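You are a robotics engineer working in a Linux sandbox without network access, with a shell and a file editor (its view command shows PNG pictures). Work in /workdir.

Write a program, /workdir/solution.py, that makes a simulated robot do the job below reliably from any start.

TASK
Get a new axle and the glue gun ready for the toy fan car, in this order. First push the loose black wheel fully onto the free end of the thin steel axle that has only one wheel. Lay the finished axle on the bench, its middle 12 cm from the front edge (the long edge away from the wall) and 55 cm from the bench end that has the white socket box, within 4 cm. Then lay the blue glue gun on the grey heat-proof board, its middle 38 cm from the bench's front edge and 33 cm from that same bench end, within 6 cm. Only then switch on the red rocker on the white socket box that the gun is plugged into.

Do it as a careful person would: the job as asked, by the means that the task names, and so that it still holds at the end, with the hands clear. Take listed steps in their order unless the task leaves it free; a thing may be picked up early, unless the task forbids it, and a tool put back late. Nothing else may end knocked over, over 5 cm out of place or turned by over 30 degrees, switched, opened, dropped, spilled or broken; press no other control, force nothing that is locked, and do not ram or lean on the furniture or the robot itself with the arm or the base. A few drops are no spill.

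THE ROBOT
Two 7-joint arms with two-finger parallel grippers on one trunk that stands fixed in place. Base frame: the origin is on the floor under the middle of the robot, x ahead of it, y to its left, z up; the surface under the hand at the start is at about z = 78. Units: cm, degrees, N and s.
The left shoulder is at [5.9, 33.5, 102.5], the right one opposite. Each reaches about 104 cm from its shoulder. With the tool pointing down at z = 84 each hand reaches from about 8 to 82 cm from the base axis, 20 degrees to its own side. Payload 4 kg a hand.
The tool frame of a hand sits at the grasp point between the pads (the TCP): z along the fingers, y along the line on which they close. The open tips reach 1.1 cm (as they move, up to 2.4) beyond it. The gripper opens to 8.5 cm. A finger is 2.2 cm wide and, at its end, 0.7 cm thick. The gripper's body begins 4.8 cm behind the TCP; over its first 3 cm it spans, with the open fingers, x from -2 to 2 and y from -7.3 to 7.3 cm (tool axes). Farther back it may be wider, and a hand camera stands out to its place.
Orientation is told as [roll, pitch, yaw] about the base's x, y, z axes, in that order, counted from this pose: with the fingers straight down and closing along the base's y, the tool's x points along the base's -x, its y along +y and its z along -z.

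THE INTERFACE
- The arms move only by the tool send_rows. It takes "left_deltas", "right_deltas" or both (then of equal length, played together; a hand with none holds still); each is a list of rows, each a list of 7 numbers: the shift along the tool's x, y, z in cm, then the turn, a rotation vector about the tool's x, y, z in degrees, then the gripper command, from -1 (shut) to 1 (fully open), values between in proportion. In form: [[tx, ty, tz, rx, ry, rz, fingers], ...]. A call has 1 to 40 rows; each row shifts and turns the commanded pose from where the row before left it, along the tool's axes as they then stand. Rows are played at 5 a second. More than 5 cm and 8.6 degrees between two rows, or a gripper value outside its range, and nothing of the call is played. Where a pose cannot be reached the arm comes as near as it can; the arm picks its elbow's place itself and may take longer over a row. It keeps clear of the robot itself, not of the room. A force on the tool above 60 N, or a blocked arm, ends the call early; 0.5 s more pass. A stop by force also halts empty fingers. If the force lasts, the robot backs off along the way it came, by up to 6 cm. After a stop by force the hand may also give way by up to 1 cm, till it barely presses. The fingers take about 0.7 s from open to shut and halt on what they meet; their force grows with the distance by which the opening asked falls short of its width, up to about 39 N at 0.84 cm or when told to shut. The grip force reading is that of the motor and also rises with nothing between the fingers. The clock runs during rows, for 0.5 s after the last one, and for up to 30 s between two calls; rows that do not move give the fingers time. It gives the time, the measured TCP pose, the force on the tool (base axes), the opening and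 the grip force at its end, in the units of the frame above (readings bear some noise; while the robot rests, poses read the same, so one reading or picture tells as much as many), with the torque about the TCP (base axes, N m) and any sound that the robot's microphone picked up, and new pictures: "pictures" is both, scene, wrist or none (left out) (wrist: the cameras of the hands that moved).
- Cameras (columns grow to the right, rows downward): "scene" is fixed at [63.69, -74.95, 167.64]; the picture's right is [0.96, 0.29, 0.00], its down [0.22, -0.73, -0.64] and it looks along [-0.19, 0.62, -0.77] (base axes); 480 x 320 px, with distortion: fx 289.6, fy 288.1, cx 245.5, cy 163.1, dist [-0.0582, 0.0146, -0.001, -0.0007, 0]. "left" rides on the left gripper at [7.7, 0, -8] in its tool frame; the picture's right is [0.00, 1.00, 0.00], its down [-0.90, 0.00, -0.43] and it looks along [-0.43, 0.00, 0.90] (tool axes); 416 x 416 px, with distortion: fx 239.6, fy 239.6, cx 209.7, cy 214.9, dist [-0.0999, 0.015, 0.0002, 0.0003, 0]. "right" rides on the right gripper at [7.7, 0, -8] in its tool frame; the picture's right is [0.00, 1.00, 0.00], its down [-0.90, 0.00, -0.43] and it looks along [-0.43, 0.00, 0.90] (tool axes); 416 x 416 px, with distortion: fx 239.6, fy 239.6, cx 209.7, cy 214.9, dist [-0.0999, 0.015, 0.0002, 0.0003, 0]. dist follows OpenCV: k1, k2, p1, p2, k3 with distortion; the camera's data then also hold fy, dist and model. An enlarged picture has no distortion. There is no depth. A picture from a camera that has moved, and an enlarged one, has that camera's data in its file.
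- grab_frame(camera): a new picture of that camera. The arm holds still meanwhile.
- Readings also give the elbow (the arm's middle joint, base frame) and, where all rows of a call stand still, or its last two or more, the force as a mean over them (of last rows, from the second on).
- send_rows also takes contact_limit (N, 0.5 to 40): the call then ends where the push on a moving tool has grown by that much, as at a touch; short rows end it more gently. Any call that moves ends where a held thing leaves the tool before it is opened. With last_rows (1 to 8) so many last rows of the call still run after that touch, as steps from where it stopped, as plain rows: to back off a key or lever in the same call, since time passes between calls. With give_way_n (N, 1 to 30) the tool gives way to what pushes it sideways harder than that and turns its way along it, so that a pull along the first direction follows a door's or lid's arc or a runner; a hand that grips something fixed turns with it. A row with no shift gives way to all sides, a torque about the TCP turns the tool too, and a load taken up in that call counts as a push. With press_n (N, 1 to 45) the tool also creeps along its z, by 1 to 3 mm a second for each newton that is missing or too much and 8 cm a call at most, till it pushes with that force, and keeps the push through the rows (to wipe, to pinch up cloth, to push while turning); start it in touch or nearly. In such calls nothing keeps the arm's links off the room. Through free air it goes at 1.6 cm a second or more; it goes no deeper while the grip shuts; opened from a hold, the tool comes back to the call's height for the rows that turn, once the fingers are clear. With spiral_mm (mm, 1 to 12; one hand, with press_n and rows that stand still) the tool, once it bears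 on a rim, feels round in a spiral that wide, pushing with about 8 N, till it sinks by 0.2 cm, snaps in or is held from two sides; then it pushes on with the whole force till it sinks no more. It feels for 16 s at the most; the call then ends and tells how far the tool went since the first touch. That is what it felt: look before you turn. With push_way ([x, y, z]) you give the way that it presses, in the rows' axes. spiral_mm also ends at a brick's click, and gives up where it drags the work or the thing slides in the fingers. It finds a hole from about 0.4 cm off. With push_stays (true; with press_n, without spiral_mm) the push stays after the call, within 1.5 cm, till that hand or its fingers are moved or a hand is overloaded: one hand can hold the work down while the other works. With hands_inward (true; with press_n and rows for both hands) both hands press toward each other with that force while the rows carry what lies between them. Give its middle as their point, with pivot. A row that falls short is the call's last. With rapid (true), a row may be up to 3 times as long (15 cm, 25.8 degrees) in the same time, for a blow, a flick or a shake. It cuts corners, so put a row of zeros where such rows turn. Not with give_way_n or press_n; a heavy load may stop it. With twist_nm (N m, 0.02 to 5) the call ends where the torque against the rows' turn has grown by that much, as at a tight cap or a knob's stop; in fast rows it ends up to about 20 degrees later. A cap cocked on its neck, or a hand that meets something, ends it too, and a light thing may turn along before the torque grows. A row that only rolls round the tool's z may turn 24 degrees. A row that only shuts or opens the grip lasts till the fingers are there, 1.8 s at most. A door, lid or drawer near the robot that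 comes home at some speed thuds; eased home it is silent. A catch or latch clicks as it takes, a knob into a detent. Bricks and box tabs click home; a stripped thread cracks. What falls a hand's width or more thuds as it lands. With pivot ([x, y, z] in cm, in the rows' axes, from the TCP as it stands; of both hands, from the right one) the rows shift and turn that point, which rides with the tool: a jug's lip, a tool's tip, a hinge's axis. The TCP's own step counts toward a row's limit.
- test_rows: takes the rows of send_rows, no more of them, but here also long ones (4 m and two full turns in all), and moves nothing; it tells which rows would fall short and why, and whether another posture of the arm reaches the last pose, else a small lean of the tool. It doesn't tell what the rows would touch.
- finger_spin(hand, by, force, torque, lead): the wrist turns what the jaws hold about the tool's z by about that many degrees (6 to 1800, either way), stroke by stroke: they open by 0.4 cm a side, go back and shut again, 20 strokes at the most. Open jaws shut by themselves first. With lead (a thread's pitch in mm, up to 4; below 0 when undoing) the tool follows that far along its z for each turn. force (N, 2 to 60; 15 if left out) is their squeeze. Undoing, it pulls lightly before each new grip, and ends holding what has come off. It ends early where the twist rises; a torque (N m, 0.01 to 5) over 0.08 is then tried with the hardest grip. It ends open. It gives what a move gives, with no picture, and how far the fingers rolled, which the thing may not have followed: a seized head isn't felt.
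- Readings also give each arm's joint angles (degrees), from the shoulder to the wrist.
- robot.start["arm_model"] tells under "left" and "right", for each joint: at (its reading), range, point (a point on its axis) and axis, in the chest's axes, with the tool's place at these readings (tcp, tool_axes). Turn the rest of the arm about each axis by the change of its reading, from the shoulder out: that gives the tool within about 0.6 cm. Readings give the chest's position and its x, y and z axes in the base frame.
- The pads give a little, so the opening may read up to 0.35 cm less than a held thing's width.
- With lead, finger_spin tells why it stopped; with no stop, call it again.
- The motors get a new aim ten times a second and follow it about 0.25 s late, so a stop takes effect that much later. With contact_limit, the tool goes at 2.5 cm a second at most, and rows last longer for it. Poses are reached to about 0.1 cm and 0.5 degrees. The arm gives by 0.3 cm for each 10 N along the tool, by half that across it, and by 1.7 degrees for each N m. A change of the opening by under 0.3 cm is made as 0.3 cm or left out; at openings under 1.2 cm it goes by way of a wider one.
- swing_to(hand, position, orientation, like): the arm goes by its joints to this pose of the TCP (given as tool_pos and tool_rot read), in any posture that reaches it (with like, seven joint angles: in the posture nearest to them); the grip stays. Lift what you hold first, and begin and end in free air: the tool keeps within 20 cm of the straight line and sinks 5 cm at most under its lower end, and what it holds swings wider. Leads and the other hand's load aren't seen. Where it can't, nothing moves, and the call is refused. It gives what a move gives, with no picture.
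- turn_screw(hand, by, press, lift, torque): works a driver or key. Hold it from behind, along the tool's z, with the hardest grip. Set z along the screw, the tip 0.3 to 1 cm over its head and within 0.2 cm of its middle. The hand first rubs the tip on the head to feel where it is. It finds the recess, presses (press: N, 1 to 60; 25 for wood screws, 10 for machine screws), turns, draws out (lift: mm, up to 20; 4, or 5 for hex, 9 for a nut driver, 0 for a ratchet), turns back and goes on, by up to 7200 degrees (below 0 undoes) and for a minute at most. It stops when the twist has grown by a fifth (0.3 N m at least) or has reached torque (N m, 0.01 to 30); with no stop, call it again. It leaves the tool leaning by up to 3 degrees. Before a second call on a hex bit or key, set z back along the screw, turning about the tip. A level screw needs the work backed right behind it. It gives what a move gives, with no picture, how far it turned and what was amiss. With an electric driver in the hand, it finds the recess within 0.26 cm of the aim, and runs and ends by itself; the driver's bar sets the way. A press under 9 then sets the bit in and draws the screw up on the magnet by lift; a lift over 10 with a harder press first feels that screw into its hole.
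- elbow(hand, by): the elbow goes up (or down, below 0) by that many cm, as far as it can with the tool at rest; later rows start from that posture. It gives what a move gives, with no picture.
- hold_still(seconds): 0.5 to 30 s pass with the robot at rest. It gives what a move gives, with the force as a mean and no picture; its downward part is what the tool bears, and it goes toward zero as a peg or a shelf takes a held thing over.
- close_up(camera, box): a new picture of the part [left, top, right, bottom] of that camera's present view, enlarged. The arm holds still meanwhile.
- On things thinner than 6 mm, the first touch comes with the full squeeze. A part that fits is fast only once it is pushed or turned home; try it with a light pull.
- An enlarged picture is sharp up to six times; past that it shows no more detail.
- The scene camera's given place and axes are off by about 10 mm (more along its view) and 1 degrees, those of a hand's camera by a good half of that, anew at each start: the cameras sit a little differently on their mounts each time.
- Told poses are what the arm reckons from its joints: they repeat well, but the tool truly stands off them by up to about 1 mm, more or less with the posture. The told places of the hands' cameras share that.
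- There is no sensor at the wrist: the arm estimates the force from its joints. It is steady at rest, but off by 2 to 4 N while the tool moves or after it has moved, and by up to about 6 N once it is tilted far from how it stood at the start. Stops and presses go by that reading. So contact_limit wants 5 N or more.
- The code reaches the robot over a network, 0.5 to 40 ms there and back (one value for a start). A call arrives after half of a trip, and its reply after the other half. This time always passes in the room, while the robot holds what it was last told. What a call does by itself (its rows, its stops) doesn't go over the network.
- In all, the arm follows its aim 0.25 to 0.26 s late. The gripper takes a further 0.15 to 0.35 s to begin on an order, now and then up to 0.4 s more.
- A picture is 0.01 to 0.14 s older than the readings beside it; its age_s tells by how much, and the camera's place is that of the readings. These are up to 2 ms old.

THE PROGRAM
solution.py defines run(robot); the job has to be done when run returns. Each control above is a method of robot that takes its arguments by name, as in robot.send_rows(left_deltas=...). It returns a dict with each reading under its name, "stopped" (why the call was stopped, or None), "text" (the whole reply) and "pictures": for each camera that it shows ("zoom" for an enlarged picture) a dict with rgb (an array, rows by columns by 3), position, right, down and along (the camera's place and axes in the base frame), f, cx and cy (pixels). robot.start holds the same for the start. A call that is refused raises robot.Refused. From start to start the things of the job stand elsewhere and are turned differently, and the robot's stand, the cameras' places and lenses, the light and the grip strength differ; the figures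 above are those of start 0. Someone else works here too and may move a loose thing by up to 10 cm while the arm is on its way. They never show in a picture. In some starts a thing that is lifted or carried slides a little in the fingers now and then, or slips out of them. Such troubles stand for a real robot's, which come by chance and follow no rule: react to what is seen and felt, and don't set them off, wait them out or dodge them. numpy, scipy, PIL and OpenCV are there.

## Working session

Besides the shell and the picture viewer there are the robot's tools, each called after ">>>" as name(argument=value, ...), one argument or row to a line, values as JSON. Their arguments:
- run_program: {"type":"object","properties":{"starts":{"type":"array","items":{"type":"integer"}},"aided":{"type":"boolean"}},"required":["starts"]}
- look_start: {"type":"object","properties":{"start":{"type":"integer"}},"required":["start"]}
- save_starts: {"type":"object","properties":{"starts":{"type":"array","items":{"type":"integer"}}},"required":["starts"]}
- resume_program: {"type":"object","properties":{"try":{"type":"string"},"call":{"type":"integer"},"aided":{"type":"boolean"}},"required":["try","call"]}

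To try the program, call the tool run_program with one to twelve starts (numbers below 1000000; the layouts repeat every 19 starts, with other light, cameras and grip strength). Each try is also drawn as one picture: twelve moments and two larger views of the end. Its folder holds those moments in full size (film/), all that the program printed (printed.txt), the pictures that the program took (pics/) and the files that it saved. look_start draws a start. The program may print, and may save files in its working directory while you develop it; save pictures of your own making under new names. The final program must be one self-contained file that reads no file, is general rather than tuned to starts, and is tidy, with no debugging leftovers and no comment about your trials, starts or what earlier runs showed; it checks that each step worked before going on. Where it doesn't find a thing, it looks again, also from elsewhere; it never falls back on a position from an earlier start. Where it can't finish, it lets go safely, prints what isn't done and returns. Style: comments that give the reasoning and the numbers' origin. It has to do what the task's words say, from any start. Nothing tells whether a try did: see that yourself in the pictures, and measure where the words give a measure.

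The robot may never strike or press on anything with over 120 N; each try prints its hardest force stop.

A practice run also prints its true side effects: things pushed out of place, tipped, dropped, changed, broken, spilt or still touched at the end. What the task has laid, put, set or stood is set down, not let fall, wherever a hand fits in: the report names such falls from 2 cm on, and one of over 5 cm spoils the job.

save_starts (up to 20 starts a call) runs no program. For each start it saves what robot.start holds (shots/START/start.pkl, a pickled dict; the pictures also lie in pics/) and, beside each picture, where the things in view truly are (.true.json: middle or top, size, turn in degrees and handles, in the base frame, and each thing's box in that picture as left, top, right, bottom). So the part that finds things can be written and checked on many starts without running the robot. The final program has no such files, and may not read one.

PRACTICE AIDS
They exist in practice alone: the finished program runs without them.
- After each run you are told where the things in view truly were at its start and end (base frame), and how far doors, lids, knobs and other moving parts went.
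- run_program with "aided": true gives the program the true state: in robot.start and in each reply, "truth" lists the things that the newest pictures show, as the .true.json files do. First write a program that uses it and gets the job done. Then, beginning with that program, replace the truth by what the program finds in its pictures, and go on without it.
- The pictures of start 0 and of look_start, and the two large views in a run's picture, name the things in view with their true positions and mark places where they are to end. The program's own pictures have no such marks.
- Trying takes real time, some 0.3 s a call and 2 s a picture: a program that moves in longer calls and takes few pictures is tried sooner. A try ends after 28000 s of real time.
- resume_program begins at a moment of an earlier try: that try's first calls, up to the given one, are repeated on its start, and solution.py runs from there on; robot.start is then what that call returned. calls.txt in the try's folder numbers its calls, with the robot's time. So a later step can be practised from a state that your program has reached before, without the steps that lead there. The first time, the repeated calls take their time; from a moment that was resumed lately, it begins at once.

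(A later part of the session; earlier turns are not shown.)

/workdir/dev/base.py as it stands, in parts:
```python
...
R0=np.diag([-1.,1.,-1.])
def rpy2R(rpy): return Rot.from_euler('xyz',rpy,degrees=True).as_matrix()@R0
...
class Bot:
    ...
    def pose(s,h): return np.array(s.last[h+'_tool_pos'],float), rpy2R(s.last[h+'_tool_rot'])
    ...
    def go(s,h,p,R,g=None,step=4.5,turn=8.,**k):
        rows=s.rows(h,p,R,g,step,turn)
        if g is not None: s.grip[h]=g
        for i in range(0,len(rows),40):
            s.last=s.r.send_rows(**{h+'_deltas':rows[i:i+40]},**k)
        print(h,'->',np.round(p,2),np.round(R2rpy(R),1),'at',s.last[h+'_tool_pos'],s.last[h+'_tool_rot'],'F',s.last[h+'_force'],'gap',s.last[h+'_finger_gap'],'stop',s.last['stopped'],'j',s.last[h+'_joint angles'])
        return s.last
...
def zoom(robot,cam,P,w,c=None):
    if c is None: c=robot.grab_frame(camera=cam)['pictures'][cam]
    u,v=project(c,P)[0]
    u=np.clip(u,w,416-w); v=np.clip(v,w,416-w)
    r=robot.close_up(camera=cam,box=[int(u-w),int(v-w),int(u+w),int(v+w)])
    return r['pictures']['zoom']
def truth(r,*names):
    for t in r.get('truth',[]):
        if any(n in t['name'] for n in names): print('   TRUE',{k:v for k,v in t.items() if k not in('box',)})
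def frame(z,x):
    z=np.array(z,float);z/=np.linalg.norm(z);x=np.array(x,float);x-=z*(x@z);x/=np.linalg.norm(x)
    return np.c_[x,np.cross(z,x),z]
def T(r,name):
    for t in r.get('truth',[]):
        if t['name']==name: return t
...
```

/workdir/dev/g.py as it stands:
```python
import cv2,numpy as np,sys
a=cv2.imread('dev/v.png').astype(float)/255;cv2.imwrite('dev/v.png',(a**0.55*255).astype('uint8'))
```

>>> resume_program(
  try="010_start0",
  call=139,
  aided=true,
)

```text
start 0: the program ran to its end; ended at 227 s after 27 calls; force stops 0; side effects: wheel set/wheel is still touched; wheel set is still touched; picture: runs/011_start0/film.png
truly, at the start (base frame, cm): big wheel set middle [34.8, 5.0, 79.8], turned -90.0 degrees; bench front strip top [34.0, -35.0, 78.0], turned -90.0 degrees; hot glue gun middle [75.0, -30.2, 79.3], turned -39.0 degrees; grey heat-proof board top [59.0, 7.0, 78.0], turned -90.0 degrees; red socket switch middle [64.4, 25.0, 81.3], turned to -11.0 degrees (shut -11.0, open 11.0); lolly stick offcut middle [52.5, 18.0, 78.1], turned -40.0 degrees; offcut tin middle [53.5, 31.0, 79.4], turned -84.0 degrees; lolly stick offcut middle [54.5, 29.5, 78.2], turned -120.0 degrees; big pull-off wheel middle [29.0, -7.0, 78.5], turned -90.0 degrees; lolly stick offcut middle [52.2, 33.0, 78.2], turned -70.0 degrees; lolly stick offcut middle [55.0, 32.5, 78.2], turned -85.0 degrees; glue gun plug middle [72.0, 24.3, 82.4], turned 0.0 degrees
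truly, at the end (base frame, cm): big wheel set middle [37.8, -2.8, 86.2], turned 1.0 degrees; bench front strip top [34.0, -35.0, 78.0], turned -90.0 degrees; hot glue gun middle [75.0, -30.2, 79.3], turned -39.0 degrees; grey heat-proof board top [59.0, 7.0, 78.0], turned -90.0 degrees; red socket switch middle [64.4, 25.0, 81.3], turned to -11.0 degrees (shut -11.0, open 11.0); big pull-off wheel middle [37.8, 0.0, 88.2], turned -135.0 degrees; lolly stick offcut middle [52.5, 18.0, 78.1], turned -40.0 degrees; wired rocker switch middle [57.7, -28.2, 78.7], turned -151.0 degrees; battery clip middle [55.3, -35.1, 80.6], turned -139.0 degrees; offcut tin middle [53.5, 31.0, 79.4], turned -84.0 degrees; front car wheels middle [55.4, -36.3, 79.4], turned to -0.1 degrees (shut 0.0, open 360.0); loaded glue stick middle [65.5, -30.0, 79.4], slid to 0.0 (shut 0.0, open 7.4); fan car middle [57.4, -38.3, 82.0], turned -139.0 degrees; rear car wheels middle [58.4, -38.9, 79.8], turned to -0.1 degrees (shut 0.0, open 360.0); glue stick middle [77.2, -4.7, 78.6], turned 0.0 degrees; glue stick middle [77.5, -3.2, 78.6], turned 0.0 degrees
truly, parts that move: red socket switch turns from -11 (shut) to 11 (open) degrees: -11 at the start, -11 to -11 on the way, -11 at the end; front car wheels turns from 0 (shut) to 360 (open) degrees: -0.1 at the start, -0.1 to -0.1 on the way, -0.1 at the end; loaded glue stick slides from 0 (shut) to 74 (open) mm: 0 at the start, 0 to 0 on the way, 0 at the end; rear car wheels turns from 0 (shut) to 360 (open) degrees: -0.1 at the start, -0.1 to -0.1 on the way, -0.1 at the end
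    [-0.01  0.59  2.02] [ -4.9   0.1 -19.5] None []
    [-0.02  0.57  1.99] [ -5.4   1.1 -20.9] None []
    [-0.03  0.62  1.99] [ -5.2   1.1 -21.6] None []
    [-0.06  0.66  1.99] [ -5.2   0.3 -21.4] None []
    [-0.05  0.66  2.02] [ -4.5   0.2 -21.4] None []
    [-0.04  0.66  2.02] [ -5.2   0.4 -21.2] None []
    [-0.05  0.69  2.  ] [ -4.7   0.1 -21.5] None []
    [-0.02  0.75  2.02] [ -4.4   0.6 -21.4] None []
    [-0.06  0.73  2.  ] [ -4.1  -0.1 -21.1] None []
    [-0.04  0.77  1.99] [ -3.3   0.2 -21.9] None []
    [-0.07  0.77  2.  ] [ -3.1  -0.1 -21.6] None []
    [-0.07  0.77  2.  ] [ -3.1  -0.2 -21.4] None []
    [-0.08  0.82  1.99] [ -3.4   0.  -22.1] None []
    [-0.06  0.81  2.01] [ -3.4   0.7 -22.3] None []
   TRUE {'name': 'big wheel set', 'centre': [38.0, -4.9, 84.6], 'size': [3.6, 3.6, 6.9], 'yaw': 1.0, 'tilt': 56, 'foot_top_z': [81.2, 88.1]}
   TRUE {'name': 'big pull-off wheel', 'centre': [38.0, -2.0, 86.6], 'size': [3.6, 3.6, 1.0], 'yaw': -136.0, 'tilt': 55, 'foot_top_z': [84.3, 88.9]}
    [-0.05  0.84  2.  ] [ -3.4  -0.9 -20.6] None
    [-0.05  0.85  1.97] [ -3.5  -2.1 -19.9] None
    [-0.08  0.81  1.99] [ -3.2  -1.8 -19.7] None
    [-0.04  0.75  2.01] [ -3.2  -2.2 -14.8] None
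    [-0.03  0.71  1.99] [ -4.   -1.3 -11.2] None
    [-0.05  0.73  1.96] [-3.2 -2.  -6.5] None
    [-0.09  0.68  2.  ] [-4.  -0.9 -1.3] None
    [-0.07  0.62  1.99] [-4.3 -2.3  2.4] None
    [-0.07  0.61  1.96] [-5.  -1.8  7.1] None
   TRUE {'name': 'big wheel set', 'centre': [37.8, -2.8, 86.2], 'size': [3.6, 3.6, 6.9], 'yaw': 1.0, 'tilt': 54, 'foot_top_z': [82.7, 89.7]}
   TRUE {'name': 'big pull-off wheel', 'centre': [37.8, 0.0, 88.2], 'size': [3.6, 3.6, 1.0], 'yaw': -135.0, 'tilt': 55, 'foot_top_z': [85.9, 90.5]}
```

```bash
cd /workdir; cat runs/011_start0/printed.txt | cut -c1-300 | head -8
```

```text
    [-0.01  0.59  2.02] [ -4.9   0.1 -19.5] None []
    [-0.02  0.57  1.99] [ -5.4   1.1 -20.9] None []
    [-0.03  0.62  1.99] [ -5.2   1.1 -21.6] None []
    [-0.06  0.66  1.99] [ -5.2   0.3 -21.4] None []
    [-0.05  0.66  2.02] [ -4.5   0.2 -21.4] None []
    [-0.04  0.66  2.02] [ -5.2   0.4 -21.2] None []
    [-0.05  0.69  2.  ] [ -4.7   0.1 -21.5] None []
    [-0.02  0.75  2.02] [ -4.4   0.6 -21.4] None []
```

```bash
cd /workdir; cat >> dev/base.py <<'E'
def yawR(a): return rpy2R([0,0,a])
def turn(b,h,p,a0,a1,**k):
    n=int(np.ceil(abs(a1-a0)/100)) or 1
    p0=b.pose(h)[0]
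    for i in range(1,n+1): b.go(h,p0+(np.array(p)-p0)*i/n,yawR(a0+(a1-a0)*i/n),**k)
def snap(b,h,tag):
    b.last=b.r.send_rows(**{h+'_deltas':[[0,0,0,0,0,0,b.grip[h]]]})
    r=b.r.grab_frame(camera=h); c=r['pictures'][h]
    DATA[tag]=dict(c,truth=r.get('truth'),read={k:v for k,v in r.items() if k not in('pictures','truth','text')}); return c
def zsnap(b,h,tag,P,w,c):
    z=zoom(b.r,h,P,w,c); DATA[tag]=dict(z,read={k:v for k,v in b.last.items() if k not in('pictures','truth','text')}); return z
DATA={}
E
cat dev/base.py > solution.py; cat >> solution.py <<'E'
def run(robot):
    try: main(robot)
    finally: pickle.dump(DATA,open('data.pkl','wb'))
def main(robot):
    b=Bot(robot)
    b.go('right',[34,-35,108],R0)
    b.go('left',[36,22,110],R0); snap(b,'left','L0')
    turn(b,'left',[42,14,98],0,180); snap(b,'left','L1')
    turn(b,'left',[38,8,95],180,90); snap(b,'left','L2')
    turn(b,'left',[38,10,96],90,0); snap(b,'left','L3')
    b.go('left',[32,34,108],R0)
    b.go('right',[36,-12,110],R0); snap(b,'right','R0')
    turn(b,'right',[42,-14,98],0,-180); snap(b,'right','R1')
    turn(b,'right',[38,-8,95],-180,-90); snap(b,'right','R2')
    r=robot.grab_frame(camera='right')
    w=np.array(T(r,'big pull-off wheel')['centre'])
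    b.go('right',[w[0],w[1]-3,88],yawR(-90)); c=snap(b,'right','Rw'); zsnap(b,'right','Rwz',w,50,c)
    w=np.array((T(robot.grab_frame(camera='right'),'big pull-off wheel') or T(r,'big pull-off wheel'))['centre'])
    b.go('right',[w[0],w[1],84],yawR(-90),g=0.3)
    b.go('right',[w[0],w[1],80.45],yawR(-90),step=2)
    b.go('right',[w[0],w[1],80.45],yawR(-90),g=-1)
    b.go('right',[w[0],w[1],83],yawR(-90))
    b.go('right',[36,-30,83],yawR(-90),step=3)
    c=snap(b,'right','Rh'); zsnap(b,'right','Rhz',[36,-30,81.3],45,c)
    b.go('left',[38,10,96],R0); r=robot.grab_frame(camera='left')
    t=T(r,'big wheel set'); a=np.array(t['centre'])-[2.95,0,0]
    b.go('left',[a[0]+6,a[1],88],R0); c=snap(b,'left','La'); zsnap(b,'left','Laz',t['centre'],75,c)
    t=T(robot.grab_frame(camera='left'),'big wheel set') or t; a=np.array(t['centre'])-[2.95,0,0]
    b.go('left',[a[0],a[1],86],R0,g=0.3)
    b.go('left',[a[0],a[1],81.1],R0,step=2)
    b.go('left',[a[0],a[1],81.1],R0,g=-1)
    b.go('left',[a[0],a[1],83],R0)
    c=snap(b,'left','Lh'); zsnap(b,'left','Lhz',a+[5,0,1.9],45,c)
    al=np.radians(22); d=np.array([0,-np.cos(al),np.sin(al)])
    RA=frame([0,-np.sin(al),-np.cos(al)],-d); RW=frame(-d,[0,0,1])
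    c=np.array([37,2,81.5])
    turn(b,'left',c+[0,0,1.5],0,270)
    b.go('left',c-1.3*RA[:,2],RA)
    tip=c+6.4*d
    b.go('right',tip+d*11,RW)
    for s in (6,2,0.5):
        b.go('right',tip+d*(s+2.45),RW)
        cc=snap(b,'left',f'J{s}'); zsnap(b,'left',f'J{s}z',tip+d*s/2,35,cc)
    cc=snap(b,'right','JR'); zsnap(b,'right','JRz',tip,50,cc)
    for i in range(8):
        r=b.last=robot.send_rows(right_deltas=[[0,0,.1,0,0,0,-1]]*(8 if i==0 else 5)+[Z]*2); print(r['right_force'],r['left_force'],r['left_joint angles'],r['stopped'])
        if i==0: cc=snap(b,'left','J0'); zsnap(b,'left','J0z',tip,35,cc)
    truth(robot.grab_frame(camera='left'),'big')
E
```

```text
(no output)
```

>>> run_program(
  starts=[0,3,5,9,13],
  aided=true,
)

```text
start 0: the program ran to its end; ended at 89 s after 85 calls; force stops 0; side effects: wheel set is still touched; wheel set/wheel is still touched; picture: runs/012_start0/film.png
truly, at the start (base frame, cm): big wheel set middle [34.8, 5.0, 79.8], turned -90.0 degrees; bench front strip top [34.0, -35.0, 78.0], turned -90.0 degrees; hot glue gun middle [75.0, -30.2, 79.3], turned -39.0 degrees; grey heat-proof board top [59.0, 7.0, 78.0], turned -90.0 degrees; red socket switch middle [64.4, 25.0, 81.3], turned to -11.0 degrees (shut -11.0, open 11.0); lolly stick offcut middle [52.5, 18.0, 78.1], turned -40.0 degrees; offcut tin middle [53.5, 31.0, 79.4], turned -84.0 degrees; lolly stick offcut middle [54.5, 29.5, 78.2], turned -120.0 degrees; big pull-off wheel middle [29.0, -7.0, 78.5], turned -90.0 degrees; lolly stick offcut middle [52.2, 33.0, 78.2], turned -70.0 degrees; lolly stick offcut middle [55.0, 32.5, 78.2], turned -85.0 degrees; glue gun plug middle [72.0, 24.3, 82.4], turned 0.0 degrees
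truly, at the end (base frame, cm): big wheel set middle [37.2, 1.2, 82.2], turned -179.0 degrees; bench front strip top [34.0, -35.0, 78.0], turned -90.0 degrees; hot glue gun middle [75.0, -30.2, 79.3], turned -39.0 degrees; grey heat-proof board top [59.0, 7.0, 78.0], turned -90.0 degrees; red socket switch middle [64.4, 25.0, 81.3], turned to -11.0 degrees (shut -11.0, open 11.0); big pull-off wheel middle [37.2, -2.6, 83.2], turned -95.0 degrees; lolly stick offcut middle [52.5, 18.0, 78.1], turned -40.0 degrees; offcut tin middle [53.5, 31.0, 79.4], turned -84.0 degrees; wired rocker switch middle [57.7, -28.2, 78.7], turned -151.0 degrees; battery clip middle [55.3, -35.1, 80.6], turned -139.0 degrees; front car wheels middle [55.4, -36.3, 79.4], turned to -0.1 degrees (shut 0.0, open 360.0); loaded glue stick middle [65.5, -30.0, 79.4], slid to 0.0 (shut 0.0, open 7.4); fan car middle [57.4, -38.3, 82.0], turned -139.0 degrees; glue stick middle [77.2, -4.7, 78.6], turned 0.0 degrees; glue gun plug middle [72.0, 24.3, 82.4], turned 0.0 degrees; glue stick middle [77.5, -3.2, 78.6], turned 0.0 degrees
truly, parts that move: red socket switch turns from -11 (shut) to 11 (open) degrees: -11 at the start, -11 to -11 on the way, -11 at the end; front car wheels turns from 0 (shut) to 360 (open) degrees: -0.1 at the start, -0.1 to -0.1 on the way, -0.1 at the end; pink car propeller turns from 0 (shut) to 360 (open) degrees: -0 at the start, -0 to -0 on the way, -0 at the end; rear car wheels turns from 0 (shut) to 360 (open) degrees: -0.1 at the start, -0.1 to -0.1 on the way, -0.1 at the end; wired switch rocker turns from -12 (shut) to 12 (open) degrees: -12 at the start, -12 to -12 on the way, -12 at the end; loaded glue stick slides from 0 (shut) to 74 (open) mm: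 0 at the start, 0 to 0 on the way, 0 at the end; glue gun trigger turns from 0 (shut) to 26 (open) degrees: -0 at the start, -0 to -0 on the way, -0 at the end
0.1, 0.0, 0.0] F [0.6, 0.8, -1.7] gap 3.56 stop None j [12.1, 39.6, -51.3, 115.3, 43.4, 46.3, 90.8]
left -> [33.57  4.05 82.97] [ 0.  0. 90.] at [33.69, 4.02, 82.93] [0.4, -0.2, 89.9] F [1.6, -0.3, -0.3] gap 3.56 stop None j [27.0, 33.5, -27.0, 111.6, 22.4, 40.6, 22.5]
left -> [35.29  3.02 82.98] [  0.   0. 180.] at [35.17, 2.98, 83.05] [0.0, 0.2, -179.8] F [0.3, 0.5, -0.7] gap 3.56 stop None j [44.7, 31.5, -1.4, 109.4, 1.4, 39.0, -47.2]
left -> [37.  2. 83.] [  0.   0. -90.] at [37.07, 2.11, 83.02] [0.1, -0.2, -90.1] F [0.1, -0.5, 0.6] gap 3.56 stop None j [60.9, 34.4, 23.7, 106.4, -19.5, 43.0, -116.4]
left -> [37.    2.49 82.71] [  0. -22. -90.] at [36.9, 2.37, 82.7] [-0.3, -21.7, -90.0] F [1.2, -0.9, -1.4] gap 3.56 stop None j [25.5, 30.5, -8.1, 120.4, -39.9, 22.6, -85.8]
right -> [ 37.   -14.13  88.02] [  0.  68. -90.] at [37.07, -14.1, 88.01] [-0.2, 68.3, -90.4] F [-0.4, 0.4, -1.2] gap 3.56 stop None j [-22.3, 47.9, -6.1, 129.6, -70.1, 64.9, 175.7]
right -> [ 37.   -11.77  87.06] [  0.  68. -90.] at [36.91, -11.83, 87.06] [-0.1, 67.9, -89.9] F [-0.5, 1.4, -0.4] gap 3.56 stop None j [-26.6, 50.9, -17.3, 130.4, -72.3, 55.1, 175.6]
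right -> [37.   -8.06 85.56] [  0.  68. -90.] at [36.98, -8.03, 85.57] [0.0, 67.8, -89.9] F [1.4, -1.0, -0.1] gap 3.56 stop None j [-36.1, 62.2, -40.5, 130.6, -74.2, 32.5, 175.3]
right -> [37.   -6.67 85.  ] [  0.  68. -90.] at [37.01, -6.66, 85.01] [-0.4, 68.3, -90.3] F [0.1, -0.3, 0.0] gap 3.56 stop None j [-38.9, 68.8, -48.6, 130.3, -73.4, 23.2, 174.8]
[-2.0, 0.5, 0.8] [1.2, -0.4, -1.3] [25.5, 30.6, -8.0, 120.4, -39.9, 22.6, -85.8] None
[2.1, -3.5, 0.6] [0.8, 2.7, -2.6] [24.7, 30.6, -8.6, 120.7, -40.3, 22.3, -85.1] None
[-0.5, -8.1, 2.9] [2.0, 7.4, -4.5] [24.6, 30.7, -8.4, 120.8, -40.3, 22.2, -85.2] None
[-1.4, -11.6, 3.9] [1.9, 11.6, -6.0] [24.6, 30.8, -8.2, 121.0, -40.1, 22.2, -85.2] None
[-0.9, -17.2, 7.1] [2.9, 17.0, -7.9] [24.3, 30.8, -8.1, 121.1, -40.1, 22.2, -85.1] None
[-2.5, -23.1, 7.5] [2.3, 22.6, -9.1] [24.2, 30.8, -7.9, 121.3, -40.0, 22.2, -85.1] None
[0.9, -29.8, 10.0] [1.7, 27.0, -10.4] [24.1, 30.9, -7.7, 121.4, -39.9, 22.2, -85.2] None
[-0.3, -32.3, 9.7] [2.0, 30.4, -10.6] [24.1, 30.9, -7.5, 121.5, -39.8, 22.2, -85.2] None
   TRUE {'name': 'big wheel set', 'centre': [37.2, 1.2, 82.2], 'size': [3.6, 3.6, 6.9], 'yaw': -179.0, 'tilt': 73, 'foot_top_z': [79.3, 85.0]}
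   TRUE {'name': 'big pull-off wheel', 'centre': [37.2, -2.6, 83.2], 'size': [3.6, 3.6, 1.0], 'yaw': -95.0, 'tilt': 72, 'foot_top_z': [81.3, 85.1]}

start 3: the program ran to its end; ended at 88 s after 85 calls; force stops 0; side effects: wheel set is still touched; wheel set/wheel is still touched; picture: runs/012_start3/film.png
truly, at the start (base frame, cm): big wheel set middle [39.8, 10.0, 79.8], turned -90.0 degrees; bench front strip top [39.0, -30.0, 78.0], turned -90.0 degrees; hot glue gun middle [77.0, -19.9, 79.3], turned 179.0 degrees; grey heat-proof board top [64.0, 12.0, 78.0], turned -90.0 degrees; red socket switch middle [69.4, 30.0, 81.3], turned to -11.0 degrees (shut -11.0, open 11.0); big pull-off wheel middle [34.0, -2.0, 78.5], turned -90.0 degrees; battery clip middle [60.2, -30.1, 80.6], turned -139.0 degrees; wired switch rocker middle [62.6, -23.0, 79.3], turned to -12.0 degrees (shut -12.0, open 12.0); lolly stick offcut middle [57.5, 23.0, 78.1], turned -40.0 degrees; wired rocker switch middle [62.7, -23.2, 78.7], turned -151.0 degrees; red motor wire middle [63.7, -28.4, 81.0]; front car wheels middle [60.4, -31.3, 79.4], turned to -0.1 degrees (shut 0.0, open 360.0); fan car middle [62.4, -33.3, 82.0], turned -139.0 degrees; offcut tin middle [58.5, 36.0, 79.4], turned -84.0 degrees; lolly stick offcut middle [59.5, 34.4, 78.2], turned -120.0 degrees; lolly stick offcut middle [57.2, 37.9, 78.2], turned -70.0 degrees
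truly, at the end (base frame, cm): big wheel set middle [37.0, 0.0, 83.9], turned 179.0 degrees; hot glue gun middle [77.0, -19.9, 79.3], turned 179.0 degrees; grey heat-proof board top [64.0, 12.0, 78.0], turned -90.0 degrees; red socket switch middle [69.4, 30.0, 81.3], turned to -11.0 degrees (shut -11.0, open 11.0); big pull-off wheel middle [37.0, -1.1, 82.8], turned 91.0 degrees; lolly stick offcut middle [57.5, 23.0, 78.1], turned -40.0 degrees; wired rocker switch middle [62.7, -23.2, 78.7], turned -151.0 degrees; battery clip middle [60.2, -30.1, 80.6], turned -139.0 degrees; front car wheels middle [60.4, -31.3, 79.4], turned to -0.1 degrees (shut 0.0, open 360.0); lolly stick offcut middle [59.5, 34.4, 78.2], turned -120.0 degrees; offcut tin middle [58.5, 36.0, 79.4], turned -84.0 degrees; fan car middle [62.4, -33.3, 82.0], turned -139.0 degrees; rear car wheels middle [63.4, -33.9, 79.8], turned to -0.1 degrees (shut 0.0, open 360.0); lolly stick offcut middle [57.2, 37.9, 78.2], turned -70.0 degrees; lolly stick offcut middle [60.0, 37.4, 78.2], turned -85.0 degrees; pink car propeller middle [66.0, -35.9, 83.1], turned to -0.0 degrees (shut 0.0, open 360.0)
truly, parts that move: red socket switch turns from -11 (shut) to 11 (open) degrees: -11 at the start, -11 to -11 on the way, -11 at the end; wired switch rocker turns from -12 (shut) to 12 (open) degrees: -12 at the start, -12 to -12 on the way, -12 at the end; front car wheels turns from 0 (shut) to 360 (open) degrees: -0.1 at the start, -0.1 to -0.1 on the way, -0.1 at the end; pink car propeller turns from 0 (shut) to 360 (open) degrees: -0 at the start, -0 to -0 on the way, -0 at the end; rear car wheels turns from 0 (shut) to 360 (open) degrees: -0.1 at the start, -0.1 to -0.1 on the way, -0.1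 at the end; glue gun wire stand turns from -18 (shut) to 50 (open) degrees: 0 at the start, 0 to 0 on the way, 0 at the end; glue gun trigger turns from 0 (shut) to 26 (open) degrees: -0 at the start, -0 to -0 on the way, -0 at the end
, 83.0] [-0.1, -0.1, -0.2] F [-0.7, 0.0, -2.3] gap 3.55 stop None j [47.8, 28.7, 15.5, 116.3, -12.5, 36.4, 156.2]
left -> [36.91  7.38 82.97] [ 0.  0. 90.] at [36.96, 7.38, 82.96] [0.1, 0.0, 90.1] F [-0.1, 0.3, 0.5] gap 3.55 stop None j [67.8, 34.6, 40.8, 113.5, -32.5, 43.8, 82.3]
left -> [36.96  4.69 82.98] [  0.   0. 180.] at [36.9, 4.64, 83.0] [0.0, 0.2, 179.8] F [-0.8, 1.1, 1.2] gap 3.55 stop None j [82.8, 45.9, 64.0, 110.8, -50.1, 57.0, 5.2]
left -> [37.  2. 83.] [  0.   0. -90.] at [37.04, 2.0, 82.99] [0.0, 0.3, -89.9] F [-1.0, 0.1, -1.4] gap 3.55 stop None j [89.3, 59.2, 80.4, 106.9, -61.9, 73.3, -79.3]
left -> [37.    2.49 82.71] [  0. -22. -90.] at [36.97, 2.5, 82.71] [0.1, -22.4, -90.0] F [-0.4, 0.2, -0.5] gap 3.55 stop None j [77.2, 50.6, 72.7, 122.9, -81.4, 70.4, -50.1]
right -> [ 37.   -14.13  88.02] [  0.  68. -90.] at [37.03, -14.06, 87.99] [0.4, 68.2, -89.3] F [-0.6, -2.7, -1.5] gap 3.59 stop None j [-62.3, 83.9, -74.4, 128.0, 22.6, 24.0, 80.6]
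right -> [ 37.   -11.77  87.06] [  0.  68. -90.] at [36.9, -11.8, 87.11] [-0.9, 68.0, -91.0] F [-1.0, -1.8, -0.6] gap 3.59 stop None j [-58.2, 83.8, -72.1, 129.4, 23.3, 18.1, 79.4]
right -> [37.   -8.06 85.56] [  0.  68. -90.] at [36.98, -8.05, 85.49] [0.3, 68.1, -89.9] F [-0.1, -0.7, -0.3] gap 3.59 stop None j [-51.0, 84.6, -68.6, 130.3, 24.9, 9.4, 78.7]
right -> [37.   -6.67 85.  ] [  0.  68. -90.] at [36.96, -6.68, 85.05] [0.4, 68.1, -89.3] F [-0.1, -1.8, -0.8] gap 3.59 stop None j [-48.3, 84.9, -67.8, 130.0, 25.1, 7.4, 78.5]
[-0.4, -4.6, 1.0] [-1.8, 3.4, -0.7] [77.2, 50.7, 72.7, 122.9, -81.3, 70.4, -50.2] None
[-0.8, -8.8, 3.6] [-2.1, 6.2, -2.2] [77.0, 50.8, 72.8, 123.0, -81.2, 70.3, -50.2] None
[-1.2, -13.4, 4.6] [-1.4, 9.8, -5.3] [76.9, 50.9, 72.8, 123.2, -81.1, 70.2, -50.1] None
[0.2, -18.6, 5.8] [-1.7, 15.6, -5.4] [76.7, 50.9, 72.9, 123.3, -81.0, 70.1, -49.9] None
[-0.8, -23.0, 6.6] [-1.6, 20.9, -6.5] [76.6, 51.0, 73.0, 123.4, -80.9, 70.0, -49.9] None
[0.8, -0.8, -1.1] [-0.3, 2.4, 1.6] [77.2, 50.6, 72.7, 122.9, -81.3, 70.4, -50.2] None
[-0.7, -4.4, -1.6] [-2.0, 3.2, 2.8] [77.0, 50.5, 72.7, 123.0, -81.4, 70.5, -50.0] None
[-0.3, -2.6, -1.1] [-2.8, 2.0, -0.5] [77.2, 50.6, 72.7, 122.9, -81.4, 70.5, -50.1] None
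   TRUE {'name': 'big wheel set', 'centre': [37.0, 0.0, 83.9], 'size': [3.6, 3.6, 6.9], 'yaw': 179.0, 'tilt': 55, 'foot_top_z': [80.4, 87.4]}
   TRUE {'name': 'big pull-off wheel', 'centre': [37.0, -1.1, 82.8], 'size': [3.6, 3.6, 1.0], 'yaw': 91.0, 'tilt': 106, 'foot_top_z': [80.9, 84.6]}

start 5: the program ran to its end; ended at 88 s after 85 calls; force stops 0; side effects: wheel set is still touched; wheel set/wheel is still touched; picture: runs/012_start5/film.png
truly, at the start (base frame, cm): big wheel set middle [34.8, 5.0, 79.8], turned -90.0 degrees; bench front strip top [34.0, -35.0, 78.0], turned -90.0 degrees; hot glue gun middle [67.2, -17.4, 79.3], turned 2.0 degrees; grey heat-proof board top [59.0, 7.0, 78.0], turned -90.0 degrees; red socket switch middle [64.4, 25.0, 81.3], turned to -11.0 degrees (shut -11.0, open 11.0); lolly stick offcut middle [52.5, 18.0, 78.1], turned -40.0 degrees; offcut tin middle [53.5, 31.0, 79.4], turned -84.0 degrees; lolly stick offcut middle [54.5, 29.4, 78.2], turned -120.0 degrees; lolly stick offcut middle [52.2, 32.9, 78.2], turned -70.0 degrees; lolly stick offcut middle [55.0, 32.4, 78.2], turned -85.0 degrees; big pull-off wheel middle [29.0, -7.0, 78.5], turned -90.0 degrees; loaded glue stick middle [60.0, -23.6, 79.4], slid to 0.0 (shut 0.0, open 7.4); wired switch rocker middle [57.6, -28.0, 79.3], turned to -12.0 degrees (shut -12.0, open 12.0); wired rocker switch middle [57.7, -28.2, 78.7], turned -151.0 degrees; battery clip middle [55.2, -35.1, 80.6], turned -139.0 degrees; red motor wire middle [58.7, -33.4, 81.0]
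truly, at the end (base frame, cm): big wheel set middle [37.2, 1.2, 81.5], turned -177.0 degrees; bench front strip top [34.0, -35.0, 78.0], turned -90.0 degrees; hot glue gun middle [67.2, -17.4, 79.3], turned 2.0 degrees; grey heat-proof board top [59.0, 7.0, 78.0], turned -90.0 degrees; red socket switch middle [64.4, 25.0, 81.3], turned to -11.0 degrees (shut -11.0, open 11.0); big pull-off wheel middle [37.3, -2.4, 83.1], turned -90.0 degrees; lolly stick offcut middle [52.5, 18.0, 78.1], turned -40.0 degrees; loaded glue stick middle [60.0, -23.6, 79.4], slid to 0.0 (shut 0.0, open 7.4); lolly stick offcut middle [54.5, 29.4, 78.2], turned -120.0 degrees; offcut tin middle [53.5, 31.0, 79.4], turned -84.0 degrees; wired rocker switch middle [57.7, -28.2, 78.7], turned -151.0 degrees; lolly stick offcut middle [52.2, 32.9, 78.2], turned -70.0 degrees; glue gun trigger middle [66.0, -19.4, 79.4], turned to -0.0 degrees (shut 0.0, open 26.0); lolly stick offcut middle [55.0, 32.4, 78.2], turned -85.0 degrees; front car wheels middle [55.4, -36.3, 79.4], turned to -0.1 degrees (shut 0.0, open 360.0); fan car middle [57.4, -38.3, 82.0], turned -139.0 degrees
truly, parts that move: red socket switch turns from -11 (shut) to 11 (open) degrees: -11 at the start, -11 to -11 on the way, -11 at the end; loaded glue stick slides from 0 (shut) to 74 (open) mm: 0 at the start, 0 to 0 on the way, 0 at the end; wired switch rocker turns from -12 (shut) to 12 (open) degrees: -12 at the start, -12 to -12 on the way, -12 at the end; front car wheels turns from 0 (shut) to 360 (open) degrees: -0.1 at the start, -0.1 to -0.1 on the way, -0.1 at the end; pink car propeller turns from 0 (shut) to 360 (open) degrees: -0 at the start, -0 to -0 on the way, -0 at the end; rear car wheels turns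 from 0 (shut) to 360 (open) degrees: -0.1 at the start, -0.1 to -0.1 on the way, -0.1 at the end; glue gun trigger turns from 0 (shut) to 26 (open) degrees: -0 at the start, -0 to -0 on the way, -0 at the end; glue gun wire stand turns from -18 (shut) to 50 (open) degrees: 0 at the start, 0 to 0 on the way, 0 at the end
F [-3.0, 0.3, -2.0] gap 3.57 stop None j [5.3, 48.5, -66.3, 115.1, 55.5, 56.4, 79.5]
left -> [33.57  4.04 83.  ] [ 0.  0. 90.] at [33.63, 4.03, 82.97] [0.2, -0.2, 90.0] F [-1.2, 1.1, -0.8] gap 3.57 stop None j [16.1, 38.6, -44.4, 111.4, 37.4, 45.8, 8.3]
left -> [35.28  3.02 83.  ] [  0.   0. 180.] at [35.3, 3.03, 82.97] [-0.1, 0.2, -179.6] F [-2.1, -0.3, -0.7] gap 3.57 stop None j [31.9, 33.5, -19.5, 108.8, 16.7, 40.5, -61.6]
left -> [37.  2. 83.] [  0.   0. -90.] at [37.01, 2.01, 82.99] [0.1, -0.1, -90.3] F [-0.3, 1.0, -0.6] gap 3.57 stop None j [48.4, 33.2, 5.1, 105.8, -4.3, 41.0, -130.6]
left -> [37.    2.49 82.71] [  0. -22. -90.] at [36.96, 2.4, 82.73] [0.2, -21.9, -90.2] F [-0.2, 0.9, -1.8] gap 3.57 stop None j [16.4, 32.0, -20.5, 120.4, -24.3, 18.5, -100.3]
right -> [ 37.   -14.13  88.02] [  0.  68. -90.] at [36.95, -14.15, 88.11] [1.0, 68.1, -89.0] F [0.9, -2.1, 0.6] gap 3.6 stop None j [-62.5, 83.4, -74.2, 128.4, 22.0, 23.6, 81.1]
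right -> [ 37.   -11.77  87.06] [  0.  68. -90.] at [36.99, -11.73, 87.04] [-0.9, 68.3, -90.8] F [-0.4, -2.5, 1.0] gap 3.6 stop None j [-58.1, 84.2, -72.0, 129.0, 22.8, 18.5, 80.2]
right -> [37.   -8.06 85.56] [  0.  68. -90.] at [36.91, -8.06, 85.54] [-0.3, 67.8, -90.2] F [-0.8, -3.0, 2.6] gap 3.6 stop None j [-50.8, 84.2, -68.7, 130.1, 24.0, 9.8, 79.1]
right -> [37.   -6.67 85.  ] [  0.  68. -90.] at [37.09, -6.63, 85.03] [-0.3, 67.8, -90.2] F [-2.0, -2.3, 1.0] gap 3.6 stop None j [-48.0, 84.4, -67.7, 129.9, 24.2, 7.1, 78.7]
[0.3, -6.2, 2.4] [0.1, 2.4, -0.6] [16.4, 32.1, -20.3, 120.4, -24.3, 18.6, -100.3] None
[-0.5, -11.5, 4.2] [0.9, 6.4, -2.7] [15.7, 32.3, -20.5, 120.5, -24.5, 18.9, -100.1] None
[-0.8, -16.4, 4.9] [-1.1, 12.3, -5.2] [15.5, 32.3, -20.3, 120.6, -24.4, 18.9, -100.1] None
[-1.4, -21.8, 5.8] [1.3, 17.7, -7.5] [15.4, 32.4, -20.1, 120.8, -24.4, 18.9, -100.1] None
[-2.0, -26.7, 8.2] [0.2, 21.8, -7.7] [15.4, 32.4, -19.8, 120.9, -24.2, 19.0, -100.2] None
[-2.1, -29.5, 10.5] [0.7, 24.9, -9.0] [15.5, 32.4, -19.5, 121.0, -24.1, 19.0, -100.3] None
[-2.7, -34.2, 13.7] [1.8, 30.2, -12.0] [15.6, 32.4, -19.1, 121.1, -24.0, 19.1, -100.5] None
[-2.3, -36.9, 15.7] [2.0, 34.7, -13.8] [15.6, 32.5, -18.9, 121.2, -23.9, 19.2, -100.6] None
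   TRUE {'name': 'big wheel set', 'centre': [37.2, 1.2, 81.5], 'size': [3.6, 3.6, 6.9], 'yaw': -177.0, 'tilt': 69, 'foot_top_z': [78.6, 84.5]}
   TRUE {'name': 'big pull-off wheel', 'centre': [37.3, -2.4, 83.1], 'size': [3.6, 3.6, 1.0], 'yaw': -90.0, 'tilt': 63, 'foot_top_z': [81.3, 85.0]}

start 9: the program ran to its end; ended at 88 s after 85 calls; force stops 0; side effects: wheel set is still touched; wheel set/wheel is still touched; picture: runs/012_start9/film.png
truly, at the start (base frame, cm): big wheel set middle [34.8, 0.0, 79.8], turned -90.0 degrees; bench front strip top [34.0, -40.0, 78.0], turned -90.0 degrees; hot glue gun middle [73.5, -31.9, 79.3], turned 118.0 degrees; grey heat-proof board top [59.0, 2.0, 78.0], turned -90.0 degrees; red socket switch middle [64.4, 20.0, 81.3], turned to -11.0 degrees (shut -11.0, open 11.0); black and grey motor wire middle [57.8, -39.9, 82.8]; wired switch rocker middle [57.6, -33.0, 79.3], turned to -12.0 degrees (shut -12.0, open 12.0); battery clip middle [55.2, -40.1, 80.6], turned -139.0 degrees; red motor wire middle [58.7, -38.4, 81.0]; wired rocker switch middle [57.7, -33.2, 78.7], turned -151.0 degrees; fan car middle [57.4, -43.3, 82.0], turned -139.0 degrees; front car wheels middle [55.4, -41.3, 79.4], turned to -0.1 degrees (shut 0.0, open 360.0); pink car propeller middle [61.0, -45.9, 83.1], turned to -0.0 degrees (shut 0.0, open 360.0); rear car wheels middle [58.4, -43.9, 79.8], turned to -0.1 degrees (shut 0.0, open 360.0); big pull-off wheel middle [29.0, -12.0, 78.5], turned -90.0 degrees; offcut tin middle [53.5, 26.0, 79.4], turned -84.0 degrees
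truly, at the end (base frame, cm): big wheel set middle [37.2, 1.6, 81.7], turned -178.0 degrees; bench front strip top [34.0, -40.0, 78.0], turned -90.0 degrees; hot glue gun middle [73.5, -31.9, 79.3], turned 118.0 degrees; grey heat-proof board top [59.0, 2.0, 78.0], turned -90.0 degrees; red socket switch middle [64.4, 20.0, 81.3], turned to -11.0 degrees (shut -11.0, open 11.0); big pull-off wheel middle [37.3, -2.2, 83.0], turned -91.0 degrees; lolly stick offcut middle [52.5, 13.0, 78.1], turned -40.0 degrees; lolly stick offcut middle [54.5, 24.4, 78.2], turned -120.0 degrees; offcut tin middle [53.5, 26.0, 79.4], turned -84.0 degrees; lolly stick offcut middle [52.2, 27.9, 78.2], turned -70.0 degrees; lolly stick offcut middle [55.0, 27.4, 78.2], turned -85.0 degrees; glue gun plug middle [72.0, 19.3, 82.4], turned 0.0 degrees; battery clip middle [55.2, -40.1, 80.6], turned -139.0 degrees; glue stick middle [77.2, -9.8, 78.6], turned 0.0 degrees; glue stick tray middle [77.5, -7.5, 78.9], turned -90.0 degrees; glue stick middle [77.5, -8.2, 78.6], turned 0.0 degrees
truly, parts that move: red socket switch turns from -11 (shut) to 11 (open) degrees: -11 at the start, -11 to -11 on the way, -11 at the end; wired switch rocker turns from -12 (shut) to 12 (open) degrees: -12 at the start, -12 to -12 on the way, -12 at the end; front car wheels turns from 0 (shut) to 360 (open) degrees: -0.1 at the start, -0.1 to -0.1 on the way, -0.1 at the end; pink car propeller turns from 0 (shut) to 360 (open) degrees: -0 at the start, -0 to -0 on the way, -0 at the end; rear car wheels turns from 0 (shut) to 360 (open) degrees: -0.1 at the start, -0.1 to -0.1 on the way, -0.1 at the end
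 -0.0, 83.06] [-0.1, 0.2, 0.3] F [0.7, -1.1, -1.2] gap 3.55 stop None j [59.8, 31.7, 11.6, 109.4, -9.8, 39.9, 137.3]
left -> [33.55  0.67 83.01] [ 0.  0. 90.] at [33.51, 0.66, 83.03] [0.1, -0.2, 89.6] F [-0.7, -1.3, 0.2] gap 3.55 stop None j [74.9, 35.9, 37.4, 108.9, -29.9, 45.4, 69.2]
left -> [35.28  1.33 83.  ] [  0.   0. 180.] at [35.33, 1.31, 82.98] [-0.1, 0.1, 179.9] F [-0.8, -0.4, -0.7] gap 3.55 stop None j [85.2, 45.2, 60.4, 108.2, -47.7, 56.3, -2.7]
left -> [37.  2. 83.] [  0.   0. -90.] at [37.0, 1.99, 83.02] [0.0, 0.0, -89.7] F [-1.2, -0.2, 0.6] gap 3.55 stop None j [88.7, 57.1, 77.9, 107.0, -60.3, 70.9, -80.7]
left -> [37.    2.49 82.71] [  0. -22. -90.] at [36.94, 2.51, 82.74] [0.0, -22.2, -89.8] F [-0.5, -0.8, -0.7] gap 3.55 stop None j [76.3, 48.4, 69.8, 122.8, -80.3, 67.3, -51.1]
right -> [ 37.   -14.13  88.02] [  0.  68. -90.] at [37.04, -14.12, 88.03] [0.0, 68.4, -90.0] F [3.8, 0.6, -3.4] gap 3.6 stop None j [-62.3, 83.1, -73.3, 128.1, 19.2, 23.4, 83.9]
right -> [ 37.   -11.77  87.06] [  0.  68. -90.] at [36.94, -11.7, 87.03] [-0.5, 67.9, -90.4] F [0.0, 0.2, -0.8] gap 3.6 stop None j [-57.7, 83.0, -71.3, 129.3, 20.0, 17.7, 82.9]
right -> [37.   -8.06 85.56] [  0.  68. -90.] at [37.0, -8.09, 85.5] [0.6, 67.7, -89.4] F [-0.9, 0.3, -1.0] gap 3.6 stop None j [-50.7, 83.7, -68.3, 130.2, 21.3, 9.5, 82.1]
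right -> [37.   -6.67 85.  ] [  0.  68. -90.] at [36.99, -6.62, 84.98] [-0.6, 67.9, -90.5] F [0.9, 1.3, -2.7] gap 3.6 stop None j [-47.9, 84.2, -67.3, 130.1, 21.3, 6.7, 81.6]
[0.8, -2.5, 0.1] [0.1, 2.1, -1.9] [76.3, 48.5, 69.9, 122.7, -80.1, 67.2, -51.1] None
[0.3, -5.8, 1.8] [-0.3, 6.5, -3.0] [76.1, 48.6, 70.0, 122.9, -80.0, 67.2, -51.1] None
[1.1, -11.3, 2.3] [0.6, 10.7, -2.7] [76.0, 48.7, 70.0, 123.0, -79.8, 67.0, -51.1] None
[-0.6, -16.5, 2.6] [-0.1, 15.8, -3.8] [75.8, 48.8, 70.1, 123.1, -79.7, 67.0, -50.9] None
[0.5, -21.5, 3.3] [0.0, 20.3, -5.8] [75.7, 48.9, 70.2, 123.3, -79.6, 66.9, -50.9] None
[0.1, -27.8, 5.6] [0.3, 24.8, -7.6] [75.6, 49.0, 70.3, 123.3, -79.4, 66.7, -51.0] None
[0.4, -30.2, 8.2] [0.3, 28.5, -9.1] [75.5, 49.1, 70.4, 123.4, -79.2, 66.6, -51.0] None
[-0.3, -34.8, 9.8] [1.6, 32.4, -11.8] [75.5, 49.3, 70.5, 123.5, -78.8, 66.5, -51.2] None
   TRUE {'name': 'big wheel set', 'centre': [37.2, 1.6, 81.7], 'size': [3.6, 3.6, 6.9], 'yaw': -178.0, 'tilt': 69, 'foot_top_z': [78.8, 84.6]}
   TRUE {'name': 'big pull-off wheel', 'centre': [37.3, -2.2, 83.0], 'size': [3.6, 3.6, 1.0], 'yaw': -91.0, 'tilt': 71, 'foot_top_z': [81.1, 84.8]}

start 13: the program ran to its end; ended at 86 s after 85 calls; force stops 0; side effects: wheel set is still touched; wheel set/wheel is still touched; picture: runs/012_start13/film.png
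truly, at the start (base frame, cm): big wheel set middle [39.8, 5.0, 79.8], turned -90.0 degrees; bench front strip top [39.0, -35.0, 78.0], turned -90.0 degrees; hot glue gun middle [83.1, -21.3, 79.3], turned 114.0 degrees; grey heat-proof board top [64.0, 7.0, 78.0], turned -90.0 degrees; red socket switch middle [69.4, 25.0, 81.3], turned to -11.0 degrees (shut -11.0, open 11.0); big pull-off wheel middle [34.0, -7.0, 78.5], turned -90.0 degrees; lolly stick offcut middle [57.5, 18.0, 78.1], turned -40.0 degrees; offcut tin middle [58.5, 31.0, 79.4], turned -84.0 degrees; lolly stick offcut middle [59.5, 29.4, 78.2], turned -120.0 degrees; lolly stick offcut middle [57.2, 32.9, 78.2], turned -70.0 degrees; wired switch rocker middle [62.6, -28.0, 79.3], turned to -12.0 degrees (shut -12.0, open 12.0); wired rocker switch middle [62.7, -28.2, 78.7], turned -151.0 degrees; battery clip middle [60.2, -35.1, 80.6], turned -139.0 degrees; lolly stick offcut middle [60.0, 32.4, 78.2], turned -85.0 degrees; front car wheels middle [60.4, -36.3, 79.4], turned to -0.1 degrees (shut 0.0, open 360.0); fan car middle [62.4, -38.3, 82.0], turned -139.0 degrees
truly, at the end (base frame, cm): big wheel set middle [37.1, 1.6, 81.6], turned -178.0 degrees; bench front strip top [39.0, -35.0, 78.0], turned -90.0 degrees; hot glue gun middle [83.1, -21.3, 79.3], turned 114.0 degrees; grey heat-proof board top [64.0, 7.0, 78.0], turned -90.0 degrees; red socket switch middle [69.4, 25.0, 81.3], turned to -11.0 degrees (shut -11.0, open 11.0); big pull-off wheel middle [37.3, -2.2, 82.9], turned -90.0 degrees; lolly stick offcut middle [57.5, 18.0, 78.1], turned -40.0 degrees; offcut tin middle [58.5, 31.0, 79.4], turned -84.0 degrees; wired rocker switch middle [62.7, -28.2, 78.7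], turned -151.0 degrees; battery clip middle [60.2, -35.1, 80.6], turned -139.0 degrees; front car wheels middle [60.4, -36.3, 79.4], turned to -0.1 degrees (shut 0.0, open 360.0); fan car middle [62.4, -38.3, 82.0], turned -139.0 degrees; rear car wheels middle [63.4, -38.9, 79.8], turned to -0.1 degrees (shut 0.0, open 360.0); glue gun plug middle [77.0, 24.3, 82.4], turned 0.0 degrees
truly, parts that move: red socket switch turns from -11 (shut) to 11 (open) degrees: -11 at the start, -11 to -11 on the way, -11 at the end; wired switch rocker turns from -12 (shut) to 12 (open) degrees: -12 at the start, -12 to -12 on the way, -12 at the end; front car wheels turns from 0 (shut) to 360 (open) degrees: -0.1 at the start, -0.1 to -0.1 on the way, -0.1 at the end; rear car wheels turns from 0 (shut) to 360 (open) degrees: -0.1 at the start, -0.1 to -0.1 on the way, -0.1 at the end; pink car propeller turns from 0 (shut) to 360 (open) degrees: -0 at the start, -0 to -0 on the way, -0 at the end
8, 83.01] [0.1, 0.4, 0.1] F [-0.9, 0.7, -1.1] gap 3.56 stop None j [52.1, 31.8, 14.6, 109.8, -12.2, 40.3, 149.7]
left -> [36.93  4.05 83.01] [ 0.  0. 90.] at [36.88, 4.01, 83.0] [-0.1, 0.1, 89.9] F [0.7, 2.1, -2.7] gap 3.56 stop None j [70.2, 36.3, 40.0, 109.6, -32.3, 45.6, 77.7]
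left -> [36.96  3.02 83.01] [  0.   0. 180.] at [37.01, 3.0, 82.96] [-0.2, 0.0, -180.0] F [-0.4, 1.1, -2.6] gap 3.56 stop None j [83.1, 46.5, 62.7, 108.2, -49.3, 57.9, 1.8]
left -> [37.  2. 83.] [  0.   0. -90.] at [37.04, 1.98, 82.97] [0.0, 0.0, -90.0] F [-0.5, 0.4, -0.2] gap 3.56 stop None j [89.1, 58.7, 79.9, 107.1, -61.8, 72.8, -79.2]
left -> [37.    2.49 82.71] [  0. -22. -90.] at [37.06, 2.55, 82.72] [-0.1, -22.4, -89.8] F [-0.8, 1.0, 0.9] gap 3.56 stop None j [76.7, 50.3, 72.1, 122.8, -81.2, 70.1, -50.2]
right -> [ 37.   -14.13  88.02] [  0.  68. -90.] at [37.08, -14.15, 88.1] [0.4, 68.4, -90.2] F [3.4, -0.9, -1.5] gap 3.6 stop None j [-62.6, 83.1, -73.5, 128.6, 20.0, 22.8, 83.1]
right -> [ 37.   -11.77  87.06] [  0.  68. -90.] at [36.92, -11.73, 87.01] [-0.7, 67.6, -90.4] F [2.8, -1.2, -1.4] gap 3.6 stop None j [-57.6, 82.8, -71.5, 129.1, 20.7, 18.1, 82.0]
right -> [37.   -8.06 85.56] [  0.  68. -90.] at [37.01, -8.02, 85.54] [-0.5, 68.3, -90.2] F [3.0, -0.5, -1.6] gap 3.6 stop None j [-50.8, 84.5, -68.6, 129.7, 21.9, 10.2, 81.5]
right -> [37.   -6.67 85.  ] [  0.  68. -90.] at [37.02, -6.7, 84.97] [0.3, 67.8, -89.9] F [3.0, -0.1, -0.7] gap 3.6 stop None j [-48.0, 84.2, -67.2, 130.4, 22.2, 6.1, 81.0]
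[3.3, -4.3, -0.1] [-1.7, 5.6, 0.3] [77.1, 50.3, 72.3, 122.9, -81.0, 69.8, -50.4] None
[2.3, -9.2, 1.2] [-1.1, 9.7, -1.0] [76.9, 50.4, 72.4, 123.1, -80.9, 69.7, -50.4] None
[2.3, -14.0, 2.6] [-1.2, 14.2, -3.2] [76.8, 50.5, 72.5, 123.2, -80.7, 69.6, -50.4] None
[2.4, -18.8, 3.7] [-1.1, 19.1, -5.4] [76.7, 50.6, 72.6, 123.3, -80.6, 69.5, -50.3] None
[2.1, -24.0, 6.0] [-0.7, 24.6, -7.3] [76.6, 50.8, 72.7, 123.4, -80.3, 69.4, -50.4] None
[2.1, -27.6, 7.4] [-0.2, 29.0, -9.7] [76.5, 50.9, 72.7, 123.5, -80.2, 69.3, -50.4] None
[1.6, -31.9, 8.9] [0.4, 32.3, -11.3] [76.5, 51.0, 72.8, 123.6, -80.0, 69.2, -50.5] None
[1.5, -35.1, 9.7] [1.2, 35.5, -12.0] [76.4, 51.1, 72.9, 123.6, -79.5, 69.1, -50.7] None
   TRUE {'name': 'big wheel set', 'centre': [37.1, 1.6, 81.6], 'size': [3.6, 3.6, 6.9], 'yaw': -178.0, 'tilt': 70, 'foot_top_z': [78.7, 84.5]}
   TRUE {'name': 'big pull-off wheel', 'centre': [37.3, -2.2, 82.9], 'size': [3.6, 3.6, 1.0], 'yaw': -90.0, 'tilt': 68, 'foot_top_z': [81.0, 84.7]}
```

```bash
cd /workdir; ls runs/012_start0; cat > dev/show.py <<'E'
import pickle,sys,cv2,numpy as np,glob
tags=sys.argv[1].split(','); sc=float(sys.argv[2]); gam=float(sys.argv[3])
rows=[]
for d in sys.argv[4:]:
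    D=pickle.load(open(d+'/data.pkl','rb')); r=[]
    for t in tags:
        im=D[t]['rgb'][...,::-1] if t in D else np.zeros((416,416,3),np.uint8)
        c=np.zeros((416,416,3),np.uint8); c[:im.shape[0],:im.shape[1]]=im[:416,:416]
        c=((c/255.)**gam*255).astype('uint8'); c=cv2.resize(c,None,fx=sc,fy=sc,interpolation=cv2.INTER_AREA)
        cv2.putText(c,d.split('/')[-1]+' '+t,(3,12),0,0.42,(0,255,255),1); r.append(c)
    rows.append(np.hstack(r))
cv2.imwrite('dev/v.png',np.vstack(rows))
E
python3 dev/show.py Rwz,Laz,Lhz,J6z,J2z,J0z 0.7 0.8 runs/012_start*
```

```text
calls.txt
data.pkl
film
film.png
pics
printed.txt
solution.py
```

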